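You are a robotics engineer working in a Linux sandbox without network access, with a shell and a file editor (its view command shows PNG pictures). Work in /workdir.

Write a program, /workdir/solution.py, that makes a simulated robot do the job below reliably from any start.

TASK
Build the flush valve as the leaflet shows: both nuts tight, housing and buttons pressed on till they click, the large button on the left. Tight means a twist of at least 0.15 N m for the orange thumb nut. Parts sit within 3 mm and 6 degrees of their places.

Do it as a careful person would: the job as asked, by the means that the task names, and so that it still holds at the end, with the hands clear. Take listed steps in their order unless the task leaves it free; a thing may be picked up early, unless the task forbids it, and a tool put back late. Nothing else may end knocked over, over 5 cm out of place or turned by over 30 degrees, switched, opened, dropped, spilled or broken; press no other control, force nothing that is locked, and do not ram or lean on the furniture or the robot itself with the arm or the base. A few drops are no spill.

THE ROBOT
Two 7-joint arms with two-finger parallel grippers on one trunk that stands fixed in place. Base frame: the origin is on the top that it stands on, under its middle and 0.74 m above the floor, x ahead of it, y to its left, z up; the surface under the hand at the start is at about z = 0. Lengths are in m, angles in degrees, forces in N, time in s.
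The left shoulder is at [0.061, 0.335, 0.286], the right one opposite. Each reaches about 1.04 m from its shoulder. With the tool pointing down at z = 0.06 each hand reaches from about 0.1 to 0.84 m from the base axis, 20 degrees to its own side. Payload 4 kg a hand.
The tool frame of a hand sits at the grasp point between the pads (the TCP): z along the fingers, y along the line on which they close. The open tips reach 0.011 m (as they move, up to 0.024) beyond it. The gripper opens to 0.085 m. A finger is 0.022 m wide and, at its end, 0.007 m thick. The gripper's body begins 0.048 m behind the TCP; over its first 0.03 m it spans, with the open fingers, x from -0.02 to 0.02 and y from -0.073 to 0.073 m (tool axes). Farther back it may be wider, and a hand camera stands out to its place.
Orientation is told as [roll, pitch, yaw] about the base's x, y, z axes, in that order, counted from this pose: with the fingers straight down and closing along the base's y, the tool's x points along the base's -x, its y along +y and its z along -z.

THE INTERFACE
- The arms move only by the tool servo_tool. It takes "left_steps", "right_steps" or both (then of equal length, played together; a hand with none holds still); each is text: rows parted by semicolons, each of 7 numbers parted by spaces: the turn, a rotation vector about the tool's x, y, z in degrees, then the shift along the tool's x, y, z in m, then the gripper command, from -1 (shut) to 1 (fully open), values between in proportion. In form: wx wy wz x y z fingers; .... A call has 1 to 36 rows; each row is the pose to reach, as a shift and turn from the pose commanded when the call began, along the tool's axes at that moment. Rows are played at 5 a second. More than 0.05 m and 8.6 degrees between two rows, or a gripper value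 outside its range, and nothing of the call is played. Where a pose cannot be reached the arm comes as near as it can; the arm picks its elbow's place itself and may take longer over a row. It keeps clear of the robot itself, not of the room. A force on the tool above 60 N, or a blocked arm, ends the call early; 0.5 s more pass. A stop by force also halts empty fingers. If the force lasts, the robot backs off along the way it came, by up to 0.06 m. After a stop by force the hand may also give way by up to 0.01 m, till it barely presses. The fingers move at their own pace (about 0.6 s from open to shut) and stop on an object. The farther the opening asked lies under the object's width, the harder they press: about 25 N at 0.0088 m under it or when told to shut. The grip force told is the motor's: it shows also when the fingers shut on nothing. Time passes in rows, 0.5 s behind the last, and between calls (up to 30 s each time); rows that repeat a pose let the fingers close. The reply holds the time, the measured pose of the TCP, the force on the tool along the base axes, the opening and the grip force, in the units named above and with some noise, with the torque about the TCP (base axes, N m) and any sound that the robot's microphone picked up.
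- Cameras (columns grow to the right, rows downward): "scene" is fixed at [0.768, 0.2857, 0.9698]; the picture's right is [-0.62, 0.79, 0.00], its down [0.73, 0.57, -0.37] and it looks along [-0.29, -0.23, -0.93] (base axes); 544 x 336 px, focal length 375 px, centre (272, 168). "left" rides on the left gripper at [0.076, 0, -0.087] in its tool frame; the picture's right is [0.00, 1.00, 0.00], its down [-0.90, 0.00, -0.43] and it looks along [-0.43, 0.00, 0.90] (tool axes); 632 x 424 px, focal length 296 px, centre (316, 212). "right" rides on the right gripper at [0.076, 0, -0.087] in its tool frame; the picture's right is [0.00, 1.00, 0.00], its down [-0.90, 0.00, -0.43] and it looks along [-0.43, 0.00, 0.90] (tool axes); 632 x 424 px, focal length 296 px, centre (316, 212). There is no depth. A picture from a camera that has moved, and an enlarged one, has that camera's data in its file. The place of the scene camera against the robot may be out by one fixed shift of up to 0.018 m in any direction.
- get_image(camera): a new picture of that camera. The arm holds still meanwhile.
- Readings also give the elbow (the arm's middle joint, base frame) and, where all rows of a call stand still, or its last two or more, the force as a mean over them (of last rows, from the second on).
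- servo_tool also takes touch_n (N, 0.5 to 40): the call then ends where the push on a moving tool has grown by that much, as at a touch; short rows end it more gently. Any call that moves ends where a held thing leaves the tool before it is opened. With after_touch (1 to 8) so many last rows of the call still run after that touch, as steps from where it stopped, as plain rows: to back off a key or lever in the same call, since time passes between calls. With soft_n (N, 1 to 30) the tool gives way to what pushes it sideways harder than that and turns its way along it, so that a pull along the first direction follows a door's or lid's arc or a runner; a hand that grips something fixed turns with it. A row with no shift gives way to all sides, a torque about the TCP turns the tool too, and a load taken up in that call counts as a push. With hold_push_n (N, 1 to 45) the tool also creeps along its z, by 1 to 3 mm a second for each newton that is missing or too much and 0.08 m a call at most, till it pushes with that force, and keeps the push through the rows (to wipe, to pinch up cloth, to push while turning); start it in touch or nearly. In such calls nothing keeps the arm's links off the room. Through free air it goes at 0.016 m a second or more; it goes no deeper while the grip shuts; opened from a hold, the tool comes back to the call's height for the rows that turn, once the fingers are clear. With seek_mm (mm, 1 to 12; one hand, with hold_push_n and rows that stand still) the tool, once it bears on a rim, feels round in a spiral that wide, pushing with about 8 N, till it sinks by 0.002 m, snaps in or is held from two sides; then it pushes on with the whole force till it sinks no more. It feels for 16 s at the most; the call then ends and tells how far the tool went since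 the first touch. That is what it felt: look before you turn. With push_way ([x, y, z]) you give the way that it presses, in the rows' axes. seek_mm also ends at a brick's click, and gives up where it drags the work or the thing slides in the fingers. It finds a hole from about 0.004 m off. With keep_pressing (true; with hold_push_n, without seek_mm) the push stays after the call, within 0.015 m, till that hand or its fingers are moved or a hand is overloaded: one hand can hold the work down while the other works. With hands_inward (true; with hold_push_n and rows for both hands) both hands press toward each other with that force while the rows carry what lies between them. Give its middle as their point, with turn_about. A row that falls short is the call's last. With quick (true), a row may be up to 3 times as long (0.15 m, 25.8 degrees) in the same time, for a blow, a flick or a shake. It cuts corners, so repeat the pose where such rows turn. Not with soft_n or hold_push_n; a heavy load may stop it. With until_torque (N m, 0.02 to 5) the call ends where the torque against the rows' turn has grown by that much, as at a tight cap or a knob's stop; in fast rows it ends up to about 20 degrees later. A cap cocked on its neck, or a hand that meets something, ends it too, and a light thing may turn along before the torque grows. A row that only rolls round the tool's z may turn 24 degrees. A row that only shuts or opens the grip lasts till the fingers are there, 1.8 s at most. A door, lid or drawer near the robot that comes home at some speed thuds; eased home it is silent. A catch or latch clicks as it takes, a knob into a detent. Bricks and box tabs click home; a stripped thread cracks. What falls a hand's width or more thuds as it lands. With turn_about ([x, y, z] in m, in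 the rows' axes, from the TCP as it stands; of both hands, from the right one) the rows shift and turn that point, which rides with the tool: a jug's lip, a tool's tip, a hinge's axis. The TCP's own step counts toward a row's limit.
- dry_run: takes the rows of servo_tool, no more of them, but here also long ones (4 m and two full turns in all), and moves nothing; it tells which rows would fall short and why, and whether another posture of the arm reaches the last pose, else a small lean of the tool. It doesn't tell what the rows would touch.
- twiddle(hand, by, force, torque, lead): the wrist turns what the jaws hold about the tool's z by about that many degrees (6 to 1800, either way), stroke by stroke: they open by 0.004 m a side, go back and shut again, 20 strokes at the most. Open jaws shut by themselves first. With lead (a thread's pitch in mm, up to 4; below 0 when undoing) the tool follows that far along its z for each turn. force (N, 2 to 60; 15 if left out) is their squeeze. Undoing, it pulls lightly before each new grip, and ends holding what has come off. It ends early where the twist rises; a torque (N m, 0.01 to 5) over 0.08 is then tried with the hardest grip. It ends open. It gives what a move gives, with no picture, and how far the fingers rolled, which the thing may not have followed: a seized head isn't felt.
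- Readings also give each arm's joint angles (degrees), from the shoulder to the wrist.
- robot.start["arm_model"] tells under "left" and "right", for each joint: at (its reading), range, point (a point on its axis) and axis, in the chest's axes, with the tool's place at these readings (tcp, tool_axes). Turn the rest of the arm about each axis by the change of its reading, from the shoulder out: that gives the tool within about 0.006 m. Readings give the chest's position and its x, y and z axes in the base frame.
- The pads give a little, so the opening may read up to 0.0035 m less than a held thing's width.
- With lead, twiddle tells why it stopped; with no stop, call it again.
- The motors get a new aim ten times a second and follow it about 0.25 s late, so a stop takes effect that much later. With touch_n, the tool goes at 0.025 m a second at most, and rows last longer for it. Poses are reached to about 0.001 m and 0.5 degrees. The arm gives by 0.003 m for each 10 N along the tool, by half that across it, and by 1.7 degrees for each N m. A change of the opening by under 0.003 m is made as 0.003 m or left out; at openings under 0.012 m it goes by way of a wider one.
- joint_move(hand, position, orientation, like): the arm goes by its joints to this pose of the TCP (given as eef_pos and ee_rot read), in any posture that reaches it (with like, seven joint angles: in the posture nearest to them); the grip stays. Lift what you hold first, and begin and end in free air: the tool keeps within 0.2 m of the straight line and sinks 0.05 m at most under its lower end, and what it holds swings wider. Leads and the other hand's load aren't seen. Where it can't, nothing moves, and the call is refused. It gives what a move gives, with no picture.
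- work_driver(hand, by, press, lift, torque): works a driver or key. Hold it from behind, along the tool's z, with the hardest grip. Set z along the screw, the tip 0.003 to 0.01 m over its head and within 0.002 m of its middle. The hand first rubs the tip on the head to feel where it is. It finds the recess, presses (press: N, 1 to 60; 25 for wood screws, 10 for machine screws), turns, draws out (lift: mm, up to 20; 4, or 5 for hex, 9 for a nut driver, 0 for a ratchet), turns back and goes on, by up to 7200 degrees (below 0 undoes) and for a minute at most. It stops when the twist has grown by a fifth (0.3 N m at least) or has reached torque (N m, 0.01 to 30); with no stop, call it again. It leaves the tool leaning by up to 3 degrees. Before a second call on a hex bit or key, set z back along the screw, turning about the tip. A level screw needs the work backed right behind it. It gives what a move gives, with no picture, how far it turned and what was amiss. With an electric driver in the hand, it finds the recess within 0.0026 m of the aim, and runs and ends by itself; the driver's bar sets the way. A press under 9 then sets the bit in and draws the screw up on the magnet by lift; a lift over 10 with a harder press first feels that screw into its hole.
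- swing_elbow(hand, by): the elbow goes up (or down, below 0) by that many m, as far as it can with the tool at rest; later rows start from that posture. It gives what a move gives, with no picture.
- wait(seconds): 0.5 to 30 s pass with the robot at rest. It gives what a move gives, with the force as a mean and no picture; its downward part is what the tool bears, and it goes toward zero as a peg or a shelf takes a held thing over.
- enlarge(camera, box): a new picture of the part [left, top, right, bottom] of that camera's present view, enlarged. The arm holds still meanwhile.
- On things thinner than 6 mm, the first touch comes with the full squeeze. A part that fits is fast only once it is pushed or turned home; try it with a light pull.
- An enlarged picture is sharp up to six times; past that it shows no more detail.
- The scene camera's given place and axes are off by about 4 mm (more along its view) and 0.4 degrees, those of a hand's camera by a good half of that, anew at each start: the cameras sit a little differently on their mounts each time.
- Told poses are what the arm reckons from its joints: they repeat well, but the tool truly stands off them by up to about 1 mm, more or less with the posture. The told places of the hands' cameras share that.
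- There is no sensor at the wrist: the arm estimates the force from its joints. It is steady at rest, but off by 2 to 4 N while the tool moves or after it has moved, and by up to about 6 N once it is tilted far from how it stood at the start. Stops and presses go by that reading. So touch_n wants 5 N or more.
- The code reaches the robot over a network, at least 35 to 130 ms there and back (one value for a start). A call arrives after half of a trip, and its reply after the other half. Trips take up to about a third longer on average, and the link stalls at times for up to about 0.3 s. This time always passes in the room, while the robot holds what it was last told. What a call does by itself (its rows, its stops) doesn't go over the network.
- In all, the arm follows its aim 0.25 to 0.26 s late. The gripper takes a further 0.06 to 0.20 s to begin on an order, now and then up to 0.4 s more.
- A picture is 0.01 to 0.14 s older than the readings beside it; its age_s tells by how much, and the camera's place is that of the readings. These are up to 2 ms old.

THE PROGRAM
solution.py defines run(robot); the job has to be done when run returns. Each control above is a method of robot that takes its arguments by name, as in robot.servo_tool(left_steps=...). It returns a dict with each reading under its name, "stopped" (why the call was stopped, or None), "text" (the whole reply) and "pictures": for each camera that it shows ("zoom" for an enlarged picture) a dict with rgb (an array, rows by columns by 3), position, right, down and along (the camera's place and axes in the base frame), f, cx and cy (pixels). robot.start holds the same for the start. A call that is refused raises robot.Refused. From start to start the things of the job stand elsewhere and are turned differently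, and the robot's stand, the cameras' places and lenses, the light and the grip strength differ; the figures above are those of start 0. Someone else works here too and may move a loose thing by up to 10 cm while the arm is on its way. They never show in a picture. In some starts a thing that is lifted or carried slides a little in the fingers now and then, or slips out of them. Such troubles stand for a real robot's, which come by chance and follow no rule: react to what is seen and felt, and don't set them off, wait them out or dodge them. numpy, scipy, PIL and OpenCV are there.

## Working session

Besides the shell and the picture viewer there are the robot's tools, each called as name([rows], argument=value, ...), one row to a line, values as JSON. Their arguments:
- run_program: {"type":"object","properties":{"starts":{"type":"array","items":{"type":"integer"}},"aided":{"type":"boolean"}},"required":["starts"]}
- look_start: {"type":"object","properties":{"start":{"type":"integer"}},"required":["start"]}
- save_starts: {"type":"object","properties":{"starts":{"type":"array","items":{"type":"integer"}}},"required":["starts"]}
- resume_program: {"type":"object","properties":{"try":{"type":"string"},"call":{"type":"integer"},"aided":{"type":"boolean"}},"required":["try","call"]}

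Start 0 reads:
time: 0.0
left_eef_pos: [0.5288, 0.4513, 0.2642]
left_ee_rot: [0.0, 0.0, 0.0]
left_wrist_force: [0.0, 0.0, 0.0]
left_wrist_torque: [0.0, 0.0, 0.0]
left_grip_width: 0.0851
left_grasp_force: 0.0
left_joint angles: [14.1, 30.4, 47.4, 82.2, -22.5, 77.1, -145.7]
left_elbow: [0.2722, 0.284, 0.6459]
right_eef_pos: [0.3685, -0.0751, 0.3531]
right_ee_rot: [0.0, 0.0, 0.0]
right_wrist_force: [0.0, 0.0, 0.0]
right_wrist_torque: [0.0, 0.0, 0.0]
right_grip_width: 0.0851
right_grasp_force: 0.1
right_joint angles: [27.0, 12.9, -16.0, 83.8, 3.5, 83.8, 137.0]
right_elbow: [0.1451, -0.2929, 0.6959]
chest position: [0.0001, -0.0001, 0.2858]
chest axes: [[1.0, -0.0002, 0.0], [0.0002, 1.0, 0.0], [0.0, 0.0, 1.0]]
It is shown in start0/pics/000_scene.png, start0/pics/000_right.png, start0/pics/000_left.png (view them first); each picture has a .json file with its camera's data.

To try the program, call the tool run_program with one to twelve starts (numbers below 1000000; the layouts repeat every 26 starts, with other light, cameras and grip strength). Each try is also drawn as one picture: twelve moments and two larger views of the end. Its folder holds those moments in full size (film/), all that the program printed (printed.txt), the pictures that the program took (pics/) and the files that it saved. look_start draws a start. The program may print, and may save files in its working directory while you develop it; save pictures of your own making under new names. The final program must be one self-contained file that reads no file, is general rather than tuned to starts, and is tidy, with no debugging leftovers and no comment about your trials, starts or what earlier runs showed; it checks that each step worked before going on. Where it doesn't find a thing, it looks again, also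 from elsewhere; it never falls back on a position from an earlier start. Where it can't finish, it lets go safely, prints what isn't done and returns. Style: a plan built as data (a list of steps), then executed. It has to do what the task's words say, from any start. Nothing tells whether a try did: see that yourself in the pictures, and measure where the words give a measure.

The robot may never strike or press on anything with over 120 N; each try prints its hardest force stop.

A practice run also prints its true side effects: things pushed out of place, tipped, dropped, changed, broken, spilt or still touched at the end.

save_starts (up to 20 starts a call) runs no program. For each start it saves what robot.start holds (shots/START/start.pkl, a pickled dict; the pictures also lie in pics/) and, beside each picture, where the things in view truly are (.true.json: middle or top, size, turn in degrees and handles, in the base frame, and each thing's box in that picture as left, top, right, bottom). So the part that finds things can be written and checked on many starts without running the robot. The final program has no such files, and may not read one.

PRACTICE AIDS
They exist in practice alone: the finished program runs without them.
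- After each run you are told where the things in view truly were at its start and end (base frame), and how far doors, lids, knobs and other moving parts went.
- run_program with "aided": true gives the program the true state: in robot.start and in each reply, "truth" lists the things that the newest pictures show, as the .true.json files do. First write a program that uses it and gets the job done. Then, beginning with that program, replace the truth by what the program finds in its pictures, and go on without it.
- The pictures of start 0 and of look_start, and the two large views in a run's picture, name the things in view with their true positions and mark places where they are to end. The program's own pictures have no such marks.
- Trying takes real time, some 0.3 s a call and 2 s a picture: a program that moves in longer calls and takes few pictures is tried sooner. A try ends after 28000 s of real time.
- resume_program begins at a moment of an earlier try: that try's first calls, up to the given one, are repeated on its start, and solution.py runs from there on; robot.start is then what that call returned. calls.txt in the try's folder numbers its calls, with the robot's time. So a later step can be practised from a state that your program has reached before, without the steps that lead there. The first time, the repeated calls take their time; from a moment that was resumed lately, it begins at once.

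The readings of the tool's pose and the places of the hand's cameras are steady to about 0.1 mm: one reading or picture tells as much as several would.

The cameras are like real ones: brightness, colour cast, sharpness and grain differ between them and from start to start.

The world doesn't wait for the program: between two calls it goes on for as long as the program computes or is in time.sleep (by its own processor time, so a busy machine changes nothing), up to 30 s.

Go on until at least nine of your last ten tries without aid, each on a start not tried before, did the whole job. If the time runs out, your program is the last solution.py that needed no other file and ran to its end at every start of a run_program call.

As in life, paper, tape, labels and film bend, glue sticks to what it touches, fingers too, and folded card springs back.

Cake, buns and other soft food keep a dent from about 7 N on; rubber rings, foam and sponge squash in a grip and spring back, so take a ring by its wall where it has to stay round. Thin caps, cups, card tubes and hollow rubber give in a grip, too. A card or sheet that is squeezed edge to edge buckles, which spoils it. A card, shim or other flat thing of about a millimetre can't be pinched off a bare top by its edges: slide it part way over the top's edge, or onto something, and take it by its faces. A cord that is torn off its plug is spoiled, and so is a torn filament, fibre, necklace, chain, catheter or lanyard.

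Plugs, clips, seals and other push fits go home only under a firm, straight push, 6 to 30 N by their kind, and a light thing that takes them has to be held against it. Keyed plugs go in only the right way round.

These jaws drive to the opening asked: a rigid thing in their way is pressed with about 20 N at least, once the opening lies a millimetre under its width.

```bash
cd /workdir; ls -laR . | head -50; cat start0/pics/*.json; nproc; free -g; python3 -V
```

```text
.:
total 16
drwxr-xr-x  4 agent agent 4096 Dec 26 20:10 .
drwxr-xr-x 22 root  root  4096 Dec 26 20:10 ..
drwxr-xr-x  2 agent agent 4096 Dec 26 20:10 pics
drwxr-xr-x  3 agent agent 4096 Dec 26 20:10 start0

./pics:
total 8
drwxr-xr-x 2 agent agent 4096 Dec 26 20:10 .
drwxr-xr-x 4 agent agent 4096 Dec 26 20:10 ..

./start0:
total 12
drwxr-xr-x 3 agent agent 4096 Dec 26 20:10 .
drwxr-xr-x 4 agent agent 4096 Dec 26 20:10 ..
drwxr-xr-x 2 agent agent 4096 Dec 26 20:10 pics

./start0/pics:
total 1108
drwxr-xr-x 2 agent agent   4096 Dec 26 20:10 .
drwxr-xr-x 3 agent agent   4096 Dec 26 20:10 ..
-rw-r--r-- 1 agent agent    196 Jan  1  1970 000_left.json
-rw-r--r-- 1 agent agent 354476 Jan  1  1970 000_left.png
-rw-r--r-- 1 agent agent    197 Jan  1  1970 000_right.json
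-rw-r--r-- 1 agent agent 436971 Jan  1  1970 000_right.png
-rw-r--r-- 1 agent agent    194 Jan  1  1970 000_scene.json
-rw-r--r-- 1 agent agent 318317 Jan  1  1970 000_scene.png
{"position": [0.4533, 0.4513, 0.3515], "right": [-0.0004, 1.0, -0.0013], "down": [0.9024, 0.0009, 0.4309], "along": [0.4309, -0.001, -0.9024], "f": 296.3, "cx": 316.0, "cy": 212.0, "age_s": 0.023}{"position": [0.2929, -0.0748, 0.441], "right": [-0.0006, 1.0, -0.0008], "down": [0.9027, 0.0009, 0.4305], "along": [0.4305, -0.0005, -0.9027], "f": 296.3, "cx": 316.0, "cy": 212.0, "age_s": 0.024}{"position": [0.768, 0.2857, 0.9698], "right": [-0.6172, 0.7868, 0.0], "down": [0.7302, 0.5727, -0.3726], "along": [-0.2932, -0.23, -0.928], "f": 375.1, "cx": 272.0, "cy": 168.0, "age_s": 0.117}2
               total        used        free      shared  buff/cache   available
Mem:               3           0           3           0           0           3
Swap:              0           0           0
Python 3.13.15
```

View /workdir/start0/pics/000_scene.png

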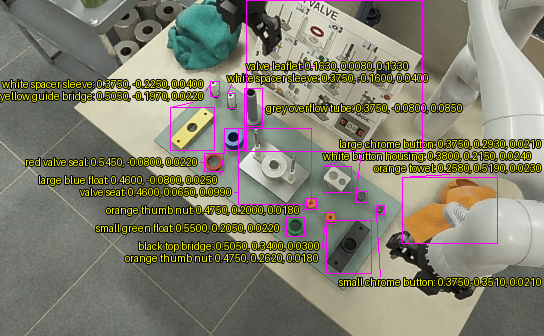

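View /workdir/start0/pics/000_right.png

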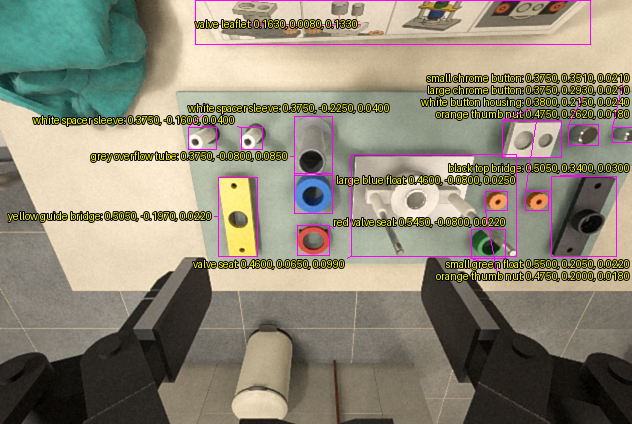

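View /workdir/start0/pics/000_left.png

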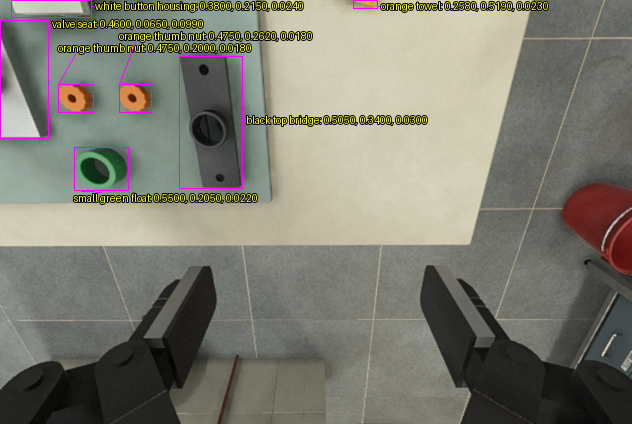

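save_starts(starts=[0,1,2,3,4,5,6,7,8,9,10,11,12])

```text
shots/0: start.pkl, pics/000_scene.true.json, pics/000_right.true.json, pics/000_left.true.json
shots/1: start.pkl, pics/000_scene.true.json, pics/000_right.true.json, pics/000_left.true.json
shots/2: start.pkl, pics/000_scene.true.json, pics/000_right.true.json, pics/000_left.true.json
shots/3: start.pkl, pics/000_scene.true.json, pics/000_right.true.json, pics/000_left.true.json
shots/4: start.pkl, pics/000_scene.true.json, pics/000_right.true.json, pics/000_left.true.json
shots/5: start.pkl, pics/000_scene.true.json, pics/000_right.true.json, pics/000_left.true.json
shots/6: start.pkl, pics/000_scene.true.json, pics/000_right.true.json, pics/000_left.true.json
shots/7: start.pkl, pics/000_scene.true.json, pics/000_right.true.json, pics/000_left.true.json
shots/8: start.pkl, pics/000_scene.true.json, pics/000_right.true.json, pics/000_left.true.json
shots/9: start.pkl, pics/000_scene.true.json, pics/000_right.true.json, pics/000_left.true.json
shots/10: start.pkl, pics/000_scene.true.json, pics/000_right.true.json, pics/000_left.true.json
shots/11: start.pkl, pics/000_scene.true.json, pics/000_right.true.json, pics/000_left.true.json
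shots/12: start.pkl, pics/000_scene.true.json, pics/000_right.true.json, pics/000_left.true.json
```

look_start(start=1)

```text
time: 0.0
left_eef_pos: [0.4043, 0.219, 0.3625]
left_ee_rot: [0.0, 0.0, 0.0]
left_wrist_force: [0.0, 0.0, 0.0]
left_wrist_torque: [0.0, 0.0, 0.0]
left_grip_width: 0.0851
left_grasp_force: 0.1
left_joint angles: [-38.9, 26.6, -86.8, 87.5, 26.5, 90.8, 132.9]
left_elbow: [0.1951, 0.453, 0.6652]
right_eef_pos: [0.4307, -0.1617, 0.2666]
right_ee_rot: [-0.1, -0.1, 0.0]
right_wrist_force: [0.0, 0.0, 0.0]
right_wrist_torque: [0.0, 0.0, 0.0]
right_grip_width: 0.0851
right_grasp_force: 0.1
right_joint angles: [-5.2, 20.4, -40.5, 94.6, 14.1, 70.1, 141.6]
right_elbow: [0.202, -0.3502, 0.6819]
chest position: [-0.0, -0.0001, 0.2858]
chest axes: [[1.0, -0.0002, 0.0], [0.0002, 1.0, 0.0], [0.0, 0.0, 1.0]]
pictures: runs/002_start1/pics/000_scene.png, runs/002_start1/pics/000_right.png, runs/002_start1/pics/000_left.png
```

```bash
cd /workdir; cat shots/0/pics/000_scene.true.json; echo; python3 -c "
import pickle
s=pickle.load(open('shots/0/start.pkl','rb'))
for k,v in s.items():
    if k=='pictures':
        for c,p in v.items(): print(c,{a:(b if a!='rgb' else b.shape) for a,b in p.items()})
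    else: print(k,repr(v))
"; pip list 2>/dev/null
```

```text
{"time_s": 0.0, "things": [{"name": "red valve seal", "centre": [0.545, -0.08, 0.022], "size": [0.052, 0.052, 0.007], "yaw": 90.0, "tilt": 0, "foot_top_z": [0.018, 0.025], "box": [204, 153, 223, 171]}, {"name": "grey overflow tube", "centre": [0.375, -0.08, 0.085], "size": [0.052, 0.052, 0.149], "yaw": 90.0, "tilt": 0, "foot_top_z": [0.01, 0.159], "box": [244, 88, 262, 126]}, {"name": "large blue float", "centre": [0.46, -0.08, 0.025], "size": [0.054, 0.054, 0.03], "yaw": 90.0, "tilt": 0, "foot_top_z": [0.01, 0.04], "box": [224, 128, 244, 150]}, {"name": "small green float", "centre": [0.55, 0.205, 0.022], "size": [0.044, 0.044, 0.024], "yaw": 90.0, "tilt": 0, "foot_top_z": [0.01, 0.034], "box": [286, 217, 304, 236]}, {"name": "yellow guide bridge", "centre": [0.505, -0.197, 0.022], "size": [0.136, 0.044, 0.008], "yaw": 180.0, "tilt": 0, "foot_top_z": [0.018, 0.026], "box": [170, 107, 214, 150]}, {"name": "black top bridge", "centre": [0.505, 0.34, 0.03], "size": [0.136, 0.044, 0.024], "yaw": 180.0, "tilt": 0, "foot_top_z": [0.018, 0.042], "box": [326, 220, 371, 273]}, {"name": "white spacer sleeve", "centre": [0.375, -0.16, 0.04], "size": [0.018, 0.018, 0.06], "yaw": 90.0, "tilt": 0, "foot_top_z": [0.01, 0.07], "box": [227, 93, 235, 108]}, {"name": "white spacer sleeve", "centre": [0.375, -0.225, 0.04], "size": [0.018, 0.018, 0.06], "yaw": 90.0, "tilt": 0, "foot_top_z": [0.01, 0.07], "box": [210, 81, 219, 96]}, {"name": "orange thumb nut", "centre": [0.475, 0.2, 0.018], "size": [0.027, 0.027, 0.016], "yaw": 90.0, "tilt": 0, "foot_top_z": [0.01, 0.026], "box": [306, 198, 316, 209]}, {"name": "orange thumb nut", "centre": [0.475, 0.262, 0.018], "size": [0.027, 0.027, 0.016], "yaw": 90.0, "tilt": 0, "foot_top_z":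 [0.01, 0.026], "box": [325, 212, 335, 223]}, {"name": "white button housing", "centre": [0.38, 0.215, 0.024], "size": [0.06, 0.046, 0.028], "yaw": 90.0, "tilt": 0, "foot_top_z": [0.01, 0.038], "box": [323, 166, 351, 192]}, {"name": "large chrome button", "centre": [0.375, 0.293, 0.021], "size": [0.024, 0.024, 0.022], "yaw": 90.0, "tilt": 0, "foot_top_z": [0.01, 0.032], "box": [356, 191, 367, 202]}, {"name": "small chrome button", "centre": [0.375, 0.351, 0.021], "size": [0.017, 0.017, 0.022], "yaw": 90.0, "tilt": 0, "foot_top_z": [0.01, 0.032], "box": [376, 205, 384, 214]}, {"name": "valve leaflet", "centre": [0.163, 0.008, 0.133], "size": [0.42, 0.193, 0.265], "yaw": 92.0, "tilt": 0, "foot_top_z": [0.0, 0.265], "box": [246, 0, 422, 151]}, {"name": "valve seat", "centre": [0.46, 0.065, 0.099], "size": [0.17, 0.11, 0.178], "yaw": 90.0, "tilt": 0, "foot_top_z": [0.01, 0.188], "box": [238, 128, 311, 204]}, {"name": "orange towel", "centre": [0.258, 0.519, 0.023], "corners": [[0.395, 0.508, 0.003], [0.149, 0.635, 0.011], [0.155, 0.495, 0.023], [0.358, 0.415, 0.003]], "top_z": 0.072, "own_corners": [[0.283, 0.564, 0.003], [0.149, 0.635, 0.011], [0.145, 0.569, 0.025], [0.395, 0.508, 0.003]], "lies_open": 0.26, "box": [402, 177, 497, 243]}]}
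stopped None
text 'time: 0.0\nleft_eef_pos: [0.5288, 0.4513, 0.2642]\nleft_ee_rot: [0.0, 0.0, 0.0]\nleft_wrist_force: [0.0, 0.0, 0.0]\nleft_wrist_torque: [0.0, 0.0, 0.0]\nleft_grip_width: 0.0851\nleft_grasp_force: 0.0\nleft_joint angles: [14.1, 30.4, 47.4, 82.2, -22.5, 77.1, -145.7]\nleft_elbow: [0.2722, 0.284, 0.6459]\nright_eef_pos: [0.3685, -0.0751, 0.3531]\nright_ee_rot: [0.0, 0.0, 0.0]\nright_wrist_force: [0.0, 0.0, 0.0]\nright_wrist_torque: [0.0, 0.0, 0.0]\nright_grip_width: 0.0851\nright_grasp_force: 0.1\nright_joint angles: [27.0, 12.9, -16.0, 83.8, 3.5, 83.8, 137.0]\nright_elbow: [0.1451, -0.2929, 0.6959]\nchest position: [0.0001, -0.0001, 0.2858]\nchest axes: [[1.0, -0.0002, 0.0], [0.0002, 1.0, 0.0], [0.0, 0.0, 1.0]]'
time 0.0
left_eef_pos [0.5288, 0.4513, 0.2642]
left_ee_rot [0.0, 0.0, 0.0]
left_wrist_force [0.0, 0.0, 0.0]
left_wrist_torque [0.0, 0.0, 0.0]
left_grip_width 0.0851
left_grasp_force 0.0
left_joint angles [14.1, 30.4, 47.4, 82.2, -22.5, 77.1, -145.7]
left_elbow [0.2722, 0.284, 0.6459]
right_eef_pos [0.3685, -0.0751, 0.3531]
right_ee_rot [0.0, 0.0, 0.0]
right_wrist_force [0.0, 0.0, 0.0]
right_wrist_torque [0.0, 0.0, 0.0]
right_grip_width 0.0851
right_grasp_force 0.1
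right_joint angles [27.0, 12.9, -16.0, 83.8, 3.5, 83.8, 137.0]
right_elbow [0.1451, -0.2929, 0.6959]
chest position [0.0001, -0.0001, 0.2858]
chest axes [[1.0, -0.0002, 0.0], [0.0002, 1.0, 0.0], [0.0, 0.0, 1.0]]
scene {'position': array([0.768 , 0.2857, 0.9698]), 'right': array([-0.6172,  0.7868,  0.    ]), 'down': array([ 0.7302,  0.5727, -0.3726]), 'along': array([-0.2932, -0.23  , -0.928 ]), 'f': 375.1, 'cx': 272.0, 'cy': 168.0, 'age_s': 0.117, 'rgb': (336, 544, 3)}
right {'position': array([ 0.2929, -0.0748,  0.441 ]), 'right': array([-6.e-04,  1.e+00, -8.e-04]), 'down': array([9.027e-01, 9.000e-04, 4.305e-01]), 'along': array([ 4.305e-01, -5.000e-04, -9.027e-01]), 'f': 296.3, 'cx': 316.0, 'cy': 212.0, 'age_s': 0.024, 'rgb': (424, 632, 3)}
left {'position': array([0.4533, 0.4513, 0.3515]), 'right': array([-4.0e-04,  1.0e+00, -1.3e-03]), 'down': array([9.024e-01, 9.000e-04, 4.309e-01]), 'along': array([ 0.4309, -0.001 , -0.9024]), 'f': 296.3, 'cx': 316.0, 'cy': 212.0, 'age_s': 0.023, 'rgb': (424, 632, 3)}
arm_model {'left': {'at': [14.09, 30.43, 47.35, 82.19, -22.47, 77.13, -145.7], 'range': [[-175.0, 175.0], [-126.0, 126.0], [-175.0, 175.0], [2.0, 145.0], [-175.0, 175.0], [-117.0, 117.0], [-175.0, 175.0]], 'point': [[0.06, 0.33, -0.1283], [0.0613, 0.3352, 0.0], [0.1662, 0.3155, 0.1814], [0.2724, 0.2843, 0.3605], [0.4432, 0.3936, 0.3117], [0.5286, 0.4516, 0.2881], [0.5287, 0.4515, 0.1206]], 'axis': [[0.0, 0.0, -1.0], [0.2435, 0.9699, 0.0], [0.4912, -0.1233, 0.8623], [-0.4502, 0.8115, 0.3725], [0.8055, 0.5491, -0.2227], [-0.5633, 0.8263, -0.0001], [0.0, -0.0001, -1.0]], 'slides': [False, False, False, False, False, False, False], 'tcp': [0.5287, 0.4515, -0.0214], 'tool_axes': [[-1.0, 0.0004, 0.0], [0.0004, 1.0, -0.0001], [0.0, -0.0001, -1.0]]}, 'right': {'at': [26.98,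 12.88, -16.0, 83.85, 3.51, 83.75, 137.0], 'range': [[-175.0, 175.0], [-126.0, 126.0], [-175.0, 175.0], [2.0, 145.0], [-175.0, 175.0], [-117.0, 117.0], [-175.0, 175.0]], 'point': [[0.06, -0.33, -0.1283], [0.0624, -0.3348, 0.0], [0.1071, -0.3192, 0.2051], [0.1446, -0.2932, 0.4106], [0.2919, -0.1473, 0.3884], [0.3688, -0.0754, 0.3769], [0.3687, -0.0751, 0.2094]], 'axis': [[0.0, 0.0, 1.0], [-0.4536, 0.8912, 0.0], [-0.1987, -0.1011, -0.9748], [-0.6755, 0.7348, 0.0614], [-0.7273, -0.6777, 0.1086], [-0.6817, 0.7316, 0.0005], [0.0001, -0.0006, 1.0]], 'slides': [False, False, False, False, False, False, False], 'tcp': [0.3687, -0.0751, 0.0674], 'tool_axes': [[-1.0, 0.0004, 0.0001], [0.0004, 1.0, 0.0006], [-0.0001, 0.0006, -1.0]]}}
```

View /workdir/runs/002_start1/pics/000_scene.png

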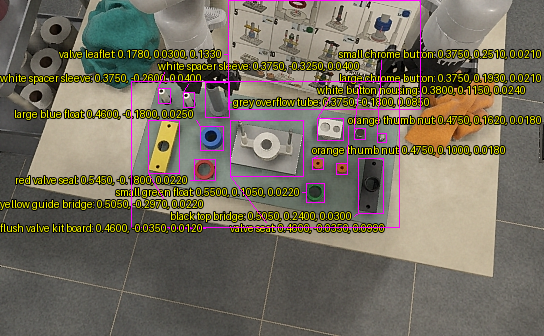

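save_starts(starts=[13,14,15,16,17,18,19,20,21,22,23,24,25])

```text
shots/13: start.pkl, pics/000_scene.true.json, pics/000_right.true.json, pics/000_left.true.json
shots/14: start.pkl, pics/000_scene.true.json, pics/000_right.true.json, pics/000_left.true.json
shots/15: start.pkl, pics/000_scene.true.json, pics/000_right.true.json, pics/000_left.true.json
shots/16: start.pkl, pics/000_scene.true.json, pics/000_right.true.json, pics/000_left.true.json
shots/17: start.pkl, pics/000_scene.true.json, pics/000_right.true.json, pics/000_left.true.json
shots/18: start.pkl, pics/000_scene.true.json, pics/000_right.true.json, pics/000_left.true.json
shots/19: start.pkl, pics/000_scene.true.json, pics/000_right.true.json, pics/000_left.true.json
shots/20: start.pkl, pics/000_scene.true.json, pics/000_right.true.json, pics/000_left.true.json
shots/21: start.pkl, pics/000_scene.true.json, pics/000_right.true.json, pics/000_left.true.json
shots/22: start.pkl, pics/000_scene.true.json, pics/000_right.true.json, pics/000_left.true.json
shots/23: start.pkl, pics/000_scene.true.json, pics/000_right.true.json, pics/000_left.true.json
shots/24: start.pkl, pics/000_scene.true.json, pics/000_right.true.json, pics/000_left.true.json
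shots/25: start.pkl, pics/000_scene.true.json, pics/000_right.true.json, pics/000_left.true.json
```

```bash
cd /workdir; cat > tab.py <<'E'
import json,pickle,glob,numpy as np
for s in range(26):
    T={}
    for c in ['scene','right','left']:
        for t in json.load(open(f'shots/{s}/pics/000_{c}.true.json'))['things']:
            T[(t['name'],tuple(t['centre']))]=t
    st=pickle.load(open(f'shots/{s}/start.pkl','rb'))
    seat=[t for t in T.values() if t['name']=='valve seat'][0]
    print('==',s,'L',st['left_eef_pos'],'R',st['right_eef_pos'],'cam',st['pictures']['scene']['position'],st['pictures']['scene']['f'],st['pictures']['left']['f'], st['pictures']['scene']['rgb'].shape, st['pictures']['left']['rgb'].shape, st['chest position'])
    print('   seat',seat['centre'],seat['yaw'],seat['size'])
    o=''
    for k,t in sorted(T.items()):
        if t['name']=='valve seat':continue
        d=np.array(t['centre'])-np.array(seat['centre'])
        o+=f"{' '.join(t['name'].split()[-2:])}({d[0]:.3f},{d[1]:.3f},{t.get('yaw')}) "
    print('   ',o)
E
python3 tab.py
```

```text
== 0 L [0.5288, 0.4513, 0.2642] R [0.3685, -0.0751, 0.3531] cam [0.768  0.2857 0.9698] 375.1 296.3 (336, 544, 3) (424, 632, 3) [0.0001, -0.0001, 0.2858]
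   seat [0.46, 0.065, 0.099] 90.0 [0.17, 0.11, 0.178]
    top bridge(0.045,0.275,180.0) overflow tube(-0.085,-0.145,90.0) blue float(0.000,-0.145,90.0) chrome button(-0.085,0.228,90.0) thumb nut(0.015,0.135,90.0) thumb nut(0.015,0.197,90.0) orange towel(-0.202,0.454,None) valve seal(0.085,-0.145,90.0) chrome button(-0.085,0.286,90.0) green float(0.090,0.140,90.0) valve leaflet(-0.297,-0.057,92.0) button housing(-0.080,0.150,90.0) spacer sleeve(-0.085,-0.290,90.0) spacer sleeve(-0.085,-0.225,90.0) guide bridge(0.045,-0.262,180.0) 
== 1 L [0.4043, 0.219, 0.3625] R [0.4307, -0.1617, 0.2666] cam [0.7518 0.031  0.975 ] 393.9 296.3 (336, 544, 3) (424, 632, 3) [-0.0, -0.0001, 0.2858]
   seat [0.46, -0.035, 0.099] 90.0 [0.17, 0.11, 0.178]
    top bridge(0.045,0.275,180.0) kit board(0.000,0.000,90.0) overflow tube(-0.085,-0.145,90.0) blue float(0.000,-0.145,90.0) chrome button(-0.085,0.228,90.0) thumb nut(0.015,0.135,90.0) thumb nut(0.015,0.197,90.0) valve seal(0.085,-0.145,90.0) chrome button(-0.085,0.286,90.0) green float(0.090,0.140,90.0) valve leaflet(-0.282,0.065,86.0) button housing(-0.080,0.150,90.0) spacer sleeve(-0.085,-0.290,90.0) spacer sleeve(-0.085,-0.225,90.0) guide bridge(0.045,-0.262,180.0) 
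== 2 L [0.4293, 0.1665, 0.3096] R [0.4309, -0.1613, 0.3094] cam [0.7602 0.1672 0.957 ] 417.6 296.3 (336, 544, 3) (424, 632, 3) [0.0002, -0.0001, 0.2859]
   seat [0.46, -0.035, 0.099] 90.0 [0.17, 0.11, 0.178]
    top bridge(0.045,0.275,-180.0) kit board(0.000,0.000,90.0) overflow tube(-0.085,-0.145,90.0) blue float(0.000,-0.145,90.0) chrome button(-0.085,0.228,90.0) thumb nut(0.015,0.135,90.0) thumb nut(0.015,0.197,90.0) valve seal(0.085,-0.145,90.0) chrome button(-0.085,0.286,90.0) green float(0.090,0.140,90.0) valve leaflet(-0.266,0.002,88.0) button housing(-0.080,0.150,90.0) spacer sleeve(-0.085,-0.290,90.0) spacer sleeve(-0.085,-0.225,90.0) guide bridge(0.045,-0.262,180.0) 
== 3 L [0.4225, 0.1814, 0.2787] R [0.4161, -0.1956, 0.3633] cam [ 0.9198 -0.4819  0.7513] 440.7 296.3 (336, 544, 3) (424, 632, 3) [0.0, -0.0, 0.2859]
   seat [0.46, -0.035, 0.099] 90.0 [0.17, 0.11, 0.178]
    top bridge(0.045,0.275,180.0) kit board(0.000,0.000,90.0) overflow tube(-0.085,-0.145,90.0) blue float(0.000,-0.145,90.0) chrome button(-0.085,0.228,90.0) thumb nut(0.015,0.135,90.0) thumb nut(0.015,0.197,90.0) valve seal(0.085,-0.145,90.0) chrome button(-0.085,0.286,90.0) green float(0.090,0.140,90.0) valve leaflet(-0.281,-0.008,95.0) button housing(-0.080,0.150,90.0) spacer sleeve(-0.085,-0.290,90.0) spacer sleeve(-0.085,-0.225,90.0) guide bridge(0.045,-0.262,180.0) 
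== 4 L [0.4325, 0.3295, 0.3143] R [0.3727, -0.05, 0.3314] cam [ 0.6619 -0.0337  0.995 ] 380.5 296.3 (336, 544, 3) (424, 632, 3) [-0.0, -0.0002, 0.2859]
   seat [0.46, 0.065, 0.099] 90.0 [0.17, 0.11, 0.178]
    top bridge(0.045,0.275,-180.0) kit board(0.000,0.000,90.0) overflow tube(-0.085,-0.145,90.0) blue float(0.000,-0.145,90.0) chrome button(-0.085,0.228,90.0) thumb nut(0.015,0.135,90.0) thumb nut(0.015,0.197,90.0) valve seal(0.085,-0.145,90.0) chrome button(-0.085,0.286,90.0) green float(0.090,0.140,90.0) valve leaflet(-0.293,-0.088,92.0) button housing(-0.080,0.150,90.0) spacer sleeve(-0.085,-0.290,90.0) spacer sleeve(-0.085,-0.225,90.0) guide bridge(0.045,-0.262,180.0) 
== 5 L [0.4148, 0.1976, 0.3258] R [0.4264, -0.173, 0.3545] cam [ 0.8129 -0.1229  0.9717] 384.4 296.3 (336, 544, 3) (424, 632, 3) [-0.0, 0.0001, 0.286]
   seat [0.46, -0.035, 0.099] 90.0 [0.17, 0.11, 0.178]
    top bridge(0.045,0.275,-180.0) kit board(0.000,0.000,90.0) overflow tube(-0.085,-0.145,90.0) blue float(0.000,-0.145,90.0) chrome button(-0.085,0.228,90.0) thumb nut(0.015,0.135,90.0) thumb nut(0.015,0.197,90.0) valve seal(0.085,-0.145,90.0) chrome button(-0.085,0.286,90.0) green float(0.090,0.140,90.0) valve leaflet(-0.282,0.091,94.0) button housing(-0.080,0.150,90.0) spacer sleeve(-0.085,-0.290,90.0) spacer sleeve(-0.085,-0.225,90.0) guide bridge(0.045,-0.262,180.0) 
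== 6 L [0.483, 0.2511, 0.2665] R [0.4293, -0.1648, 0.3245] cam [ 0.8359 -0.073   0.9516] 407.1 296.3 (336, 544, 3) (424, 632, 3) [-0.0001, 0.0002, 0.286]
   seat [0.46, -0.035, 0.099] 90.0 [0.17, 0.11, 0.178]
    top bridge(0.045,0.275,180.0) kit board(0.000,0.000,90.0) overflow tube(-0.085,-0.145,90.0) blue float(0.000,-0.145,90.0) chrome button(-0.085,0.228,90.0) thumb nut(0.015,0.135,90.0) thumb nut(0.015,0.197,90.0) orange towel(-0.202,0.454,None) valve seal(0.085,-0.145,90.0) chrome button(-0.085,0.286,90.0) green float(0.090,0.140,90.0) button housing(-0.080,0.150,90.0) spacer sleeve(-0.085,-0.290,90.0) spacer sleeve(-0.085,-0.225,90.0) guide bridge(0.045,-0.262,180.0) 
== 7 L [0.4311, 0.1608, 0.317] R [0.417, -0.1955, 0.3272] cam [ 0.763  -0.0725  0.9762] 396.7 296.3 (336, 544, 3) (424, 632, 3) [0.0001, -0.0001, 0.2859]
   seat [0.46, -0.035, 0.099] 90.0 [0.17, 0.11, 0.178]
    top bridge(0.045,0.275,180.0) kit board(0.000,0.000,90.0) overflow tube(-0.085,-0.145,90.0) blue float(0.000,-0.145,90.0) chrome button(-0.085,0.228,90.0) thumb nut(0.015,0.135,90.0) thumb nut(0.015,0.197,90.0) valve seal(0.085,-0.145,90.0) chrome button(-0.085,0.286,90.0) green float(0.090,0.140,90.0) valve leaflet(-0.277,0.048,94.0) button housing(-0.080,0.150,90.0) spacer sleeve(-0.085,-0.290,90.0) spacer sleeve(-0.085,-0.225,90.0) guide bridge(0.045,-0.262,180.0) 
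== 8 L [0.4274, 0.1706, 0.3668] R [0.5004, -0.2109, 0.2675] cam [0.691  0.2314 0.9539] 377.8 296.3 (336, 544, 3) (424, 632, 3) [0.0002, 0.0001, 0.286]
   seat [0.46, -0.035, 0.099] 90.0 [0.17, 0.11, 0.178]
    top bridge(0.045,0.275,180.0) kit board(0.000,0.000,90.0) overflow tube(-0.085,-0.145,90.0) blue float(0.000,-0.145,90.0) chrome button(-0.085,0.228,90.0) thumb nut(0.015,0.135,90.0) thumb nut(0.015,0.197,90.0) valve seal(0.085,-0.145,90.0) chrome button(-0.085,0.286,90.0) green float(0.090,0.140,90.0) valve leaflet(-0.271,-0.036,90.0) button housing(-0.080,0.150,90.0) spacer sleeve(-0.085,-0.290,90.0) spacer sleeve(-0.085,-0.225,90.0) guide bridge(0.045,-0.262,180.0) 
== 9 L [0.5176, 0.3536, 0.2995] R [0.3646, -0.0912, 0.3427] cam [0.7411 0.0698 0.9816] 389.5 296.3 (336, 544, 3) (424, 632, 3) [-0.0001, 0.0001, 0.2857]
   seat [0.46, 0.065, 0.099] 90.0 [0.17, 0.11, 0.178]
    top bridge(0.045,0.275,-180.0) kit board(0.000,0.000,90.0) overflow tube(-0.085,-0.145,90.0) blue float(0.000,-0.145,90.0) chrome button(-0.085,0.228,90.0) thumb nut(0.015,0.135,90.0) thumb nut(0.015,0.197,90.0) valve seal(0.085,-0.145,90.0) chrome button(-0.085,0.286,90.0) green float(0.090,0.140,90.0) valve leaflet(-0.289,-0.027,89.0) button housing(-0.080,0.150,90.0) spacer sleeve(-0.085,-0.290,90.0) spacer sleeve(-0.085,-0.225,90.0) guide bridge(0.045,-0.262,180.0) 
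== 10 L [0.4093, 0.21, 0.3018] R [0.4362, -0.1453, 0.2643] cam [0.7183 0.0098 0.9853] 417.3 296.3 (336, 544, 3) (424, 632, 3) [0.0, -0.0001, 0.2859]
   seat [0.46, 0.015, 0.099] 90.0 [0.17, 0.11, 0.178]
    top bridge(0.045,0.275,180.0) kit board(0.000,0.000,90.0) overflow tube(-0.085,-0.145,90.0) blue float(0.000,-0.145,90.0) chrome button(-0.085,0.228,90.0) thumb nut(0.015,0.135,90.0) thumb nut(0.015,0.197,90.0) valve seal(0.085,-0.145,90.0) chrome button(-0.085,0.286,90.0) green float(0.090,0.140,90.0) valve leaflet(-0.289,-0.035,87.0) button housing(-0.080,0.150,90.0) spacer sleeve(-0.085,-0.290,90.0) spacer sleeve(-0.085,-0.225,90.0) guide bridge(0.045,-0.262,180.0) 
== 11 L [0.4358, 0.1452, 0.3079] R [0.4138, -0.2002, 0.3347] cam [ 0.8507 -0.0038  0.955 ] 461.6 296.3 (336, 544, 3) (424, 632, 3) [-0.0, 0.0001, 0.2859]
   seat [0.46, -0.035, 0.099] 90.0 [0.17, 0.11, 0.178]
    top bridge(0.045,0.275,180.0) kit board(0.000,0.000,90.0) overflow tube(-0.085,-0.145,90.0) blue float(0.000,-0.145,90.0) chrome button(-0.085,0.228,90.0) thumb nut(0.015,0.135,90.0) thumb nut(0.015,0.197,90.0) valve seal(0.085,-0.145,90.0) chrome button(-0.085,0.286,90.0) green float(0.090,0.140,90.0) valve leaflet(-0.264,0.024,89.0) button housing(-0.080,0.150,90.0) spacer sleeve(-0.085,-0.290,90.0) spacer sleeve(-0.085,-0.225,90.0) guide bridge(0.045,-0.262,180.0) 
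== 12 L [0.3453, 0.1498, 0.3511] R [0.4287, -0.1668, 0.3376] cam [0.7169 0.5138 0.7665] 384.2 296.3 (336, 544, 3) (424, 632, 3) [-0.0, -0.0001, 0.2859]
   seat [0.46, -0.035, 0.099] 90.0 [0.17, 0.11, 0.178]
    top bridge(0.045,0.275,180.0) kit board(0.000,0.000,90.0) overflow tube(-0.085,-0.145,90.0) blue float(0.000,-0.145,90.0) chrome button(-0.085,0.228,90.0) thumb nut(0.015,0.135,90.0) thumb nut(0.015,0.197,90.0) valve seal(0.085,-0.145,90.0) chrome button(-0.085,0.286,90.0) green float(0.090,0.140,90.0) valve leaflet(-0.275,-0.011,85.0) button housing(-0.080,0.150,90.0) spacer sleeve(-0.085,-0.290,90.0) spacer sleeve(-0.085,-0.225,90.0) guide bridge(0.045,-0.262,180.0) 
== 13 L [0.4799, 0.2556, 0.3131] R [0.4328, -0.1555, 0.301] cam [0.8376 0.0132 0.9557] 445.3 296.3 (336, 544, 3) (424, 632, 3) [0.0001, 0.0001, 0.2858]
   seat [0.46, -0.035, 0.099] 90.0 [0.17, 0.11, 0.178]
    top bridge(0.045,0.275,180.0) kit board(0.000,0.000,90.0) overflow tube(-0.085,-0.145,90.0) blue float(0.000,-0.145,90.0) chrome button(-0.085,0.228,90.0) thumb nut(0.015,0.135,90.0) thumb nut(0.015,0.197,90.0) valve seal(0.085,-0.145,90.0) chrome button(-0.085,0.286,90.0) green float(0.090,0.140,90.0) valve leaflet(-0.272,-0.020,89.0) button housing(-0.080,0.150,90.0) spacer sleeve(-0.085,-0.290,90.0) spacer sleeve(-0.085,-0.225,90.0) guide bridge(0.045,-0.262,180.0) 
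== 14 L [0.4007, 0.2263, 0.3389] R [0.4837, -0.2475, 0.2694] cam [0.6828 0.0908 0.9855] 400.7 296.3 (336, 544, 3) (424, 632, 3) [-0.0, 0.0001, 0.2859]
   seat [0.46, -0.035, 0.099] 90.0 [0.17, 0.11, 0.178]
    top bridge(0.045,0.275,180.0) kit board(0.000,0.000,90.0) overflow tube(-0.085,-0.145,90.0) blue float(0.000,-0.145,90.0) chrome button(-0.085,0.228,90.0) thumb nut(0.015,0.135,90.0) thumb nut(0.015,0.197,90.0) valve seal(0.085,-0.145,90.0) chrome button(-0.085,0.286,90.0) green float(0.090,0.140,90.0) valve leaflet(-0.281,0.089,87.0) button housing(-0.080,0.150,90.0) spacer sleeve(-0.085,-0.290,90.0) spacer sleeve(-0.085,-0.225,90.0) guide bridge(0.045,-0.262,180.0) 
== 15 L [0.4071, 0.2151, 0.3118] R [0.4931, -0.2301, 0.2674] cam [0.6932 0.1248 0.9833] 429.4 296.3 (336, 544, 3) (424, 632, 3) [0.0001, 0.0001, 0.2857]
   seat [0.46, -0.035, 0.099] 90.0 [0.17, 0.11, 0.178]
    top bridge(0.045,0.275,180.0) kit board(0.000,0.000,90.0) overflow tube(-0.085,-0.145,90.0) blue float(0.000,-0.145,90.0) chrome button(-0.085,0.228,90.0) thumb nut(0.015,0.135,90.0) thumb nut(0.015,0.197,90.0) valve seal(0.085,-0.145,90.0) chrome button(-0.085,0.286,90.0) green float(0.090,0.140,90.0) valve leaflet(-0.263,0.038,87.0) button housing(-0.080,0.150,90.0) spacer sleeve(-0.085,-0.290,90.0) spacer sleeve(-0.085,-0.225,90.0) guide bridge(0.045,-0.262,180.0) 
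== 16 L [0.5446, 0.3793, 0.2861] R [0.4492, -0.0985, 0.3195] cam [0.7186 0.1753 0.9815] 361.7 296.3 (336, 544, 3) (424, 632, 3) [0.0, 0.0001, 0.286]
   seat [0.46, 0.065, 0.099] 90.0 [0.17, 0.11, 0.178]
    top bridge(0.045,0.275,180.0) kit board(0.000,0.000,90.0) overflow tube(-0.085,-0.145,90.0) blue float(0.000,-0.145,90.0) chrome button(-0.085,0.228,90.0) thumb nut(0.015,0.135,90.0) thumb nut(0.015,0.197,90.0) valve seal(0.085,-0.145,90.0) chrome button(-0.085,0.286,90.0) green float(0.090,0.140,90.0) valve leaflet(-0.280,-0.056,85.0) button housing(-0.080,0.150,90.0) spacer sleeve(-0.085,-0.290,90.0) spacer sleeve(-0.085,-0.225,90.0) guide bridge(0.045,-0.262,180.0) 
== 17 L [0.4809, 0.2534, 0.325] R [0.4373, -0.1421, 0.2738] cam [0.8556 0.0101 0.9371] 427.1 296.3 (336, 544, 3) (424, 632, 3) [-0.0002, -0.0001, 0.2856]
   seat [0.46, -0.035, 0.099] 90.0 [0.17, 0.11, 0.178]
    top bridge(0.045,0.275,-180.0) kit board(0.000,0.000,90.0) overflow tube(-0.085,-0.145,90.0) blue float(0.000,-0.145,90.0) chrome button(-0.085,0.228,90.0) thumb nut(0.015,0.135,90.0) thumb nut(0.015,0.197,90.0) valve seal(0.085,-0.145,90.0) chrome button(-0.085,0.286,90.0) green float(0.090,0.140,90.0) valve leaflet(-0.281,0.029,96.0) button housing(-0.080,0.150,90.0) spacer sleeve(-0.085,-0.290,90.0) spacer sleeve(-0.085,-0.225,90.0) guide bridge(0.045,-0.262,180.0) 
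== 18 L [0.4132, 0.2018, 0.2936] R [0.4206, -0.1875, 0.3621] cam [ 0.7453 -0.092   0.9741] 370.5 296.3 (336, 544, 3) (424, 632, 3) [0.0001, -0.0001, 0.286]
   seat [0.46, -0.035, 0.099] 90.0 [0.17, 0.11, 0.178]
    top bridge(0.045,0.275,180.0) kit board(0.000,0.000,90.0) overflow tube(-0.085,-0.145,90.0) blue float(0.000,-0.145,90.0) chrome button(-0.085,0.228,90.0) thumb nut(0.015,0.135,90.0) thumb nut(0.015,0.197,90.0) orange towel(-0.202,0.454,None) valve seal(0.085,-0.145,90.0) chrome button(-0.085,0.286,90.0) green float(0.090,0.140,90.0) button housing(-0.080,0.150,90.0) spacer sleeve(-0.085,-0.290,90.0) spacer sleeve(-0.085,-0.225,90.0) guide bridge(0.045,-0.262,180.0) 
== 19 L [0.4792, 0.3627, 0.281] R [0.4474, -0.1072, 0.2758] cam [0.7918 0.1823 0.9553] 376.2 296.3 (336, 544, 3) (424, 632, 3) [0.0001, -0.0, 0.2857]
   seat [0.46, 0.065, 0.099] 90.0 [0.17, 0.11, 0.178]
    top bridge(0.045,0.275,-180.0) kit board(0.000,0.000,90.0) overflow tube(-0.085,-0.145,90.0) blue float(0.000,-0.145,90.0) chrome button(-0.085,0.228,90.0) thumb nut(0.015,0.135,90.0) thumb nut(0.015,0.197,90.0) valve seal(0.085,-0.145,90.0) chrome button(-0.085,0.286,90.0) green float(0.090,0.140,90.0) valve leaflet(-0.288,-0.072,93.0) button housing(-0.080,0.150,90.0) spacer sleeve(-0.085,-0.290,90.0) spacer sleeve(-0.085,-0.225,90.0) guide bridge(0.045,-0.262,180.0) 
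== 20 L [0.4135, 0.2006, 0.2901] R [0.4142, -0.1999, 0.3341] cam [ 0.7628 -0.1672  0.9744] 392.1 296.3 (336, 544, 3) (424, 632, 3) [0.0001, 0.0002, 0.2858]
   seat [0.46, -0.035, 0.099] 90.0 [0.17, 0.11, 0.178]
    top bridge(0.045,0.275,180.0) kit board(0.000,0.000,90.0) overflow tube(-0.085,-0.145,90.0) blue float(0.000,-0.145,90.0) chrome button(-0.085,0.228,90.0) thumb nut(0.015,0.135,90.0) thumb nut(0.015,0.197,90.0) valve seal(0.085,-0.145,90.0) chrome button(-0.085,0.286,90.0) green float(0.090,0.140,90.0) valve leaflet(-0.260,0.009,92.0) button housing(-0.080,0.150,90.0) spacer sleeve(-0.085,-0.290,90.0) spacer sleeve(-0.085,-0.225,90.0) guide bridge(0.045,-0.262,180.0) 
== 21 L [0.4265, 0.1717, 0.3042] R [0.4363, -0.1456, 0.333] cam [ 0.8606 -0.0259  0.9426] 446.6 296.3 (336, 544, 3) (424, 632, 3) [-0.0001, 0.0002, 0.2859]
   seat [0.46, -0.035, 0.099] 90.0 [0.17, 0.11, 0.178]
    top bridge(0.045,0.275,180.0) kit board(0.000,0.000,90.0) overflow tube(-0.085,-0.145,90.0) blue float(0.000,-0.145,90.0) chrome button(-0.085,0.228,90.0) thumb nut(0.015,0.135,90.0) thumb nut(0.015,0.197,90.0) valve seal(0.085,-0.145,90.0) chrome button(-0.085,0.286,90.0) green float(0.090,0.140,90.0) valve leaflet(-0.280,0.036,92.0) button housing(-0.080,0.150,90.0) spacer sleeve(-0.085,-0.290,90.0) spacer sleeve(-0.085,-0.225,90.0) guide bridge(0.045,-0.262,180.0) 
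== 22 L [0.4879, 0.2392, 0.3294] R [0.4443, -0.1184, 0.2815] cam [ 0.8637 -0.3833  0.8247] 416.0 296.3 (336, 544, 3) (424, 632, 3) [-0.0, -0.0, 0.286]
   seat [0.46, 0.015, 0.099] 90.0 [0.17, 0.11, 0.178]
    top bridge(0.045,0.275,180.0) kit board(0.000,0.000,90.0) overflow tube(-0.085,-0.145,90.0) blue float(0.000,-0.145,90.0) chrome button(-0.085,0.228,90.0) thumb nut(0.015,0.135,90.0) thumb nut(0.015,0.197,90.0) valve seal(0.085,-0.145,90.0) chrome button(-0.085,0.286,90.0) green float(0.090,0.140,90.0) valve leaflet(-0.284,-0.052,92.0) button housing(-0.080,0.150,90.0) spacer sleeve(-0.085,-0.290,90.0) spacer sleeve(-0.085,-0.225,90.0) guide bridge(0.045,-0.262,180.0) 
== 23 L [0.4337, 0.3286, 0.3412] R [0.3688, -0.0749, 0.3201] cam [0.6671 0.0821 1.0002] 362.0 296.3 (336, 544, 3) (424, 632, 3) [0.0, -0.0002, 0.2859]
   seat [0.46, 0.065, 0.099] 90.0 [0.17, 0.11, 0.178]
    top bridge(0.045,0.275,180.0) kit board(0.000,0.000,90.0) overflow tube(-0.085,-0.145,90.0) blue float(0.000,-0.145,90.0) chrome button(-0.085,0.228,90.0) thumb nut(0.015,0.135,90.0) thumb nut(0.015,0.197,90.0) valve seal(0.085,-0.145,90.0) chrome button(-0.085,0.286,90.0) green float(0.090,0.140,90.0) valve leaflet(-0.280,-0.062,91.0) button housing(-0.080,0.150,90.0) spacer sleeve(-0.085,-0.290,90.0) spacer sleeve(-0.085,-0.225,90.0) guide bridge(0.045,-0.262,180.0) 
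== 24 L [0.4202, 0.1866, 0.3286] R [0.4297, -0.1638, 0.3255] cam [ 0.7652 -0.0157  0.981 ] 430.8 296.3 (336, 544, 3) (424, 632, 3) [-0.0002, -0.0001, 0.2857]
   seat [0.46, -0.035, 0.099] 90.0 [0.17, 0.11, 0.178]
    top bridge(0.045,0.275,180.0) kit board(0.000,0.000,90.0) overflow tube(-0.085,-0.145,90.0) blue float(0.000,-0.145,90.0) chrome button(-0.085,0.228,90.0) thumb nut(0.015,0.135,90.0) thumb nut(0.015,0.197,90.0) valve seal(0.085,-0.145,90.0) chrome button(-0.085,0.286,90.0) green float(0.090,0.140,90.0) valve leaflet(-0.269,-0.022,92.0) button housing(-0.080,0.150,90.0) spacer sleeve(-0.085,-0.290,90.0) spacer sleeve(-0.085,-0.225,90.0) guide bridge(0.045,-0.262,180.0) 
== 25 L [0.4194, 0.1874, 0.2741] R [0.4979, -0.219, 0.3079] cam [0.6669 0.2536 0.9536] 377.3 296.3 (336, 544, 3) (424, 632, 3) [0.0, -0.0002, 0.2857]
   seat [0.46, -0.035, 0.099] 90.0 [0.17, 0.11, 0.178]
    top bridge(0.045,0.275,180.0) kit board(0.000,0.000,90.0) overflow tube(-0.085,-0.145,90.0) blue float(0.000,-0.145,90.0) chrome button(-0.085,0.228,90.0) thumb nut(0.015,0.135,90.0) thumb nut(0.015,0.197,90.0) valve seal(0.085,-0.145,90.0) chrome button(-0.085,0.286,90.0) green float(0.090,0.140,90.0) valve leaflet(-0.272,0.083,94.0) button housing(-0.080,0.150,90.0) spacer sleeve(-0.085,-0.290,90.0) spacer sleeve(-0.085,-0.225,90.0) guide bridge(0.045,-0.262,180.0) 
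```

```bash
cd /workdir; cat > mont.py <<'E'
import pickle,numpy as np,cv2
ims=[pickle.load(open(f'shots/{s}/start.pkl','rb'))['pictures']['scene']['rgb'] for s in range(24)]
for k in range(2):
    rows=[np.hstack([cv2.resize(i,(544,336)) for i in ims[k*12+r*3:k*12+r*3+3]]) for r in range(4)]
    cv2.imwrite(f'pics/mont{k}.png',np.vstack(rows)[...,::-1])
E
python3 mont.py
```

```text
(no output)
```

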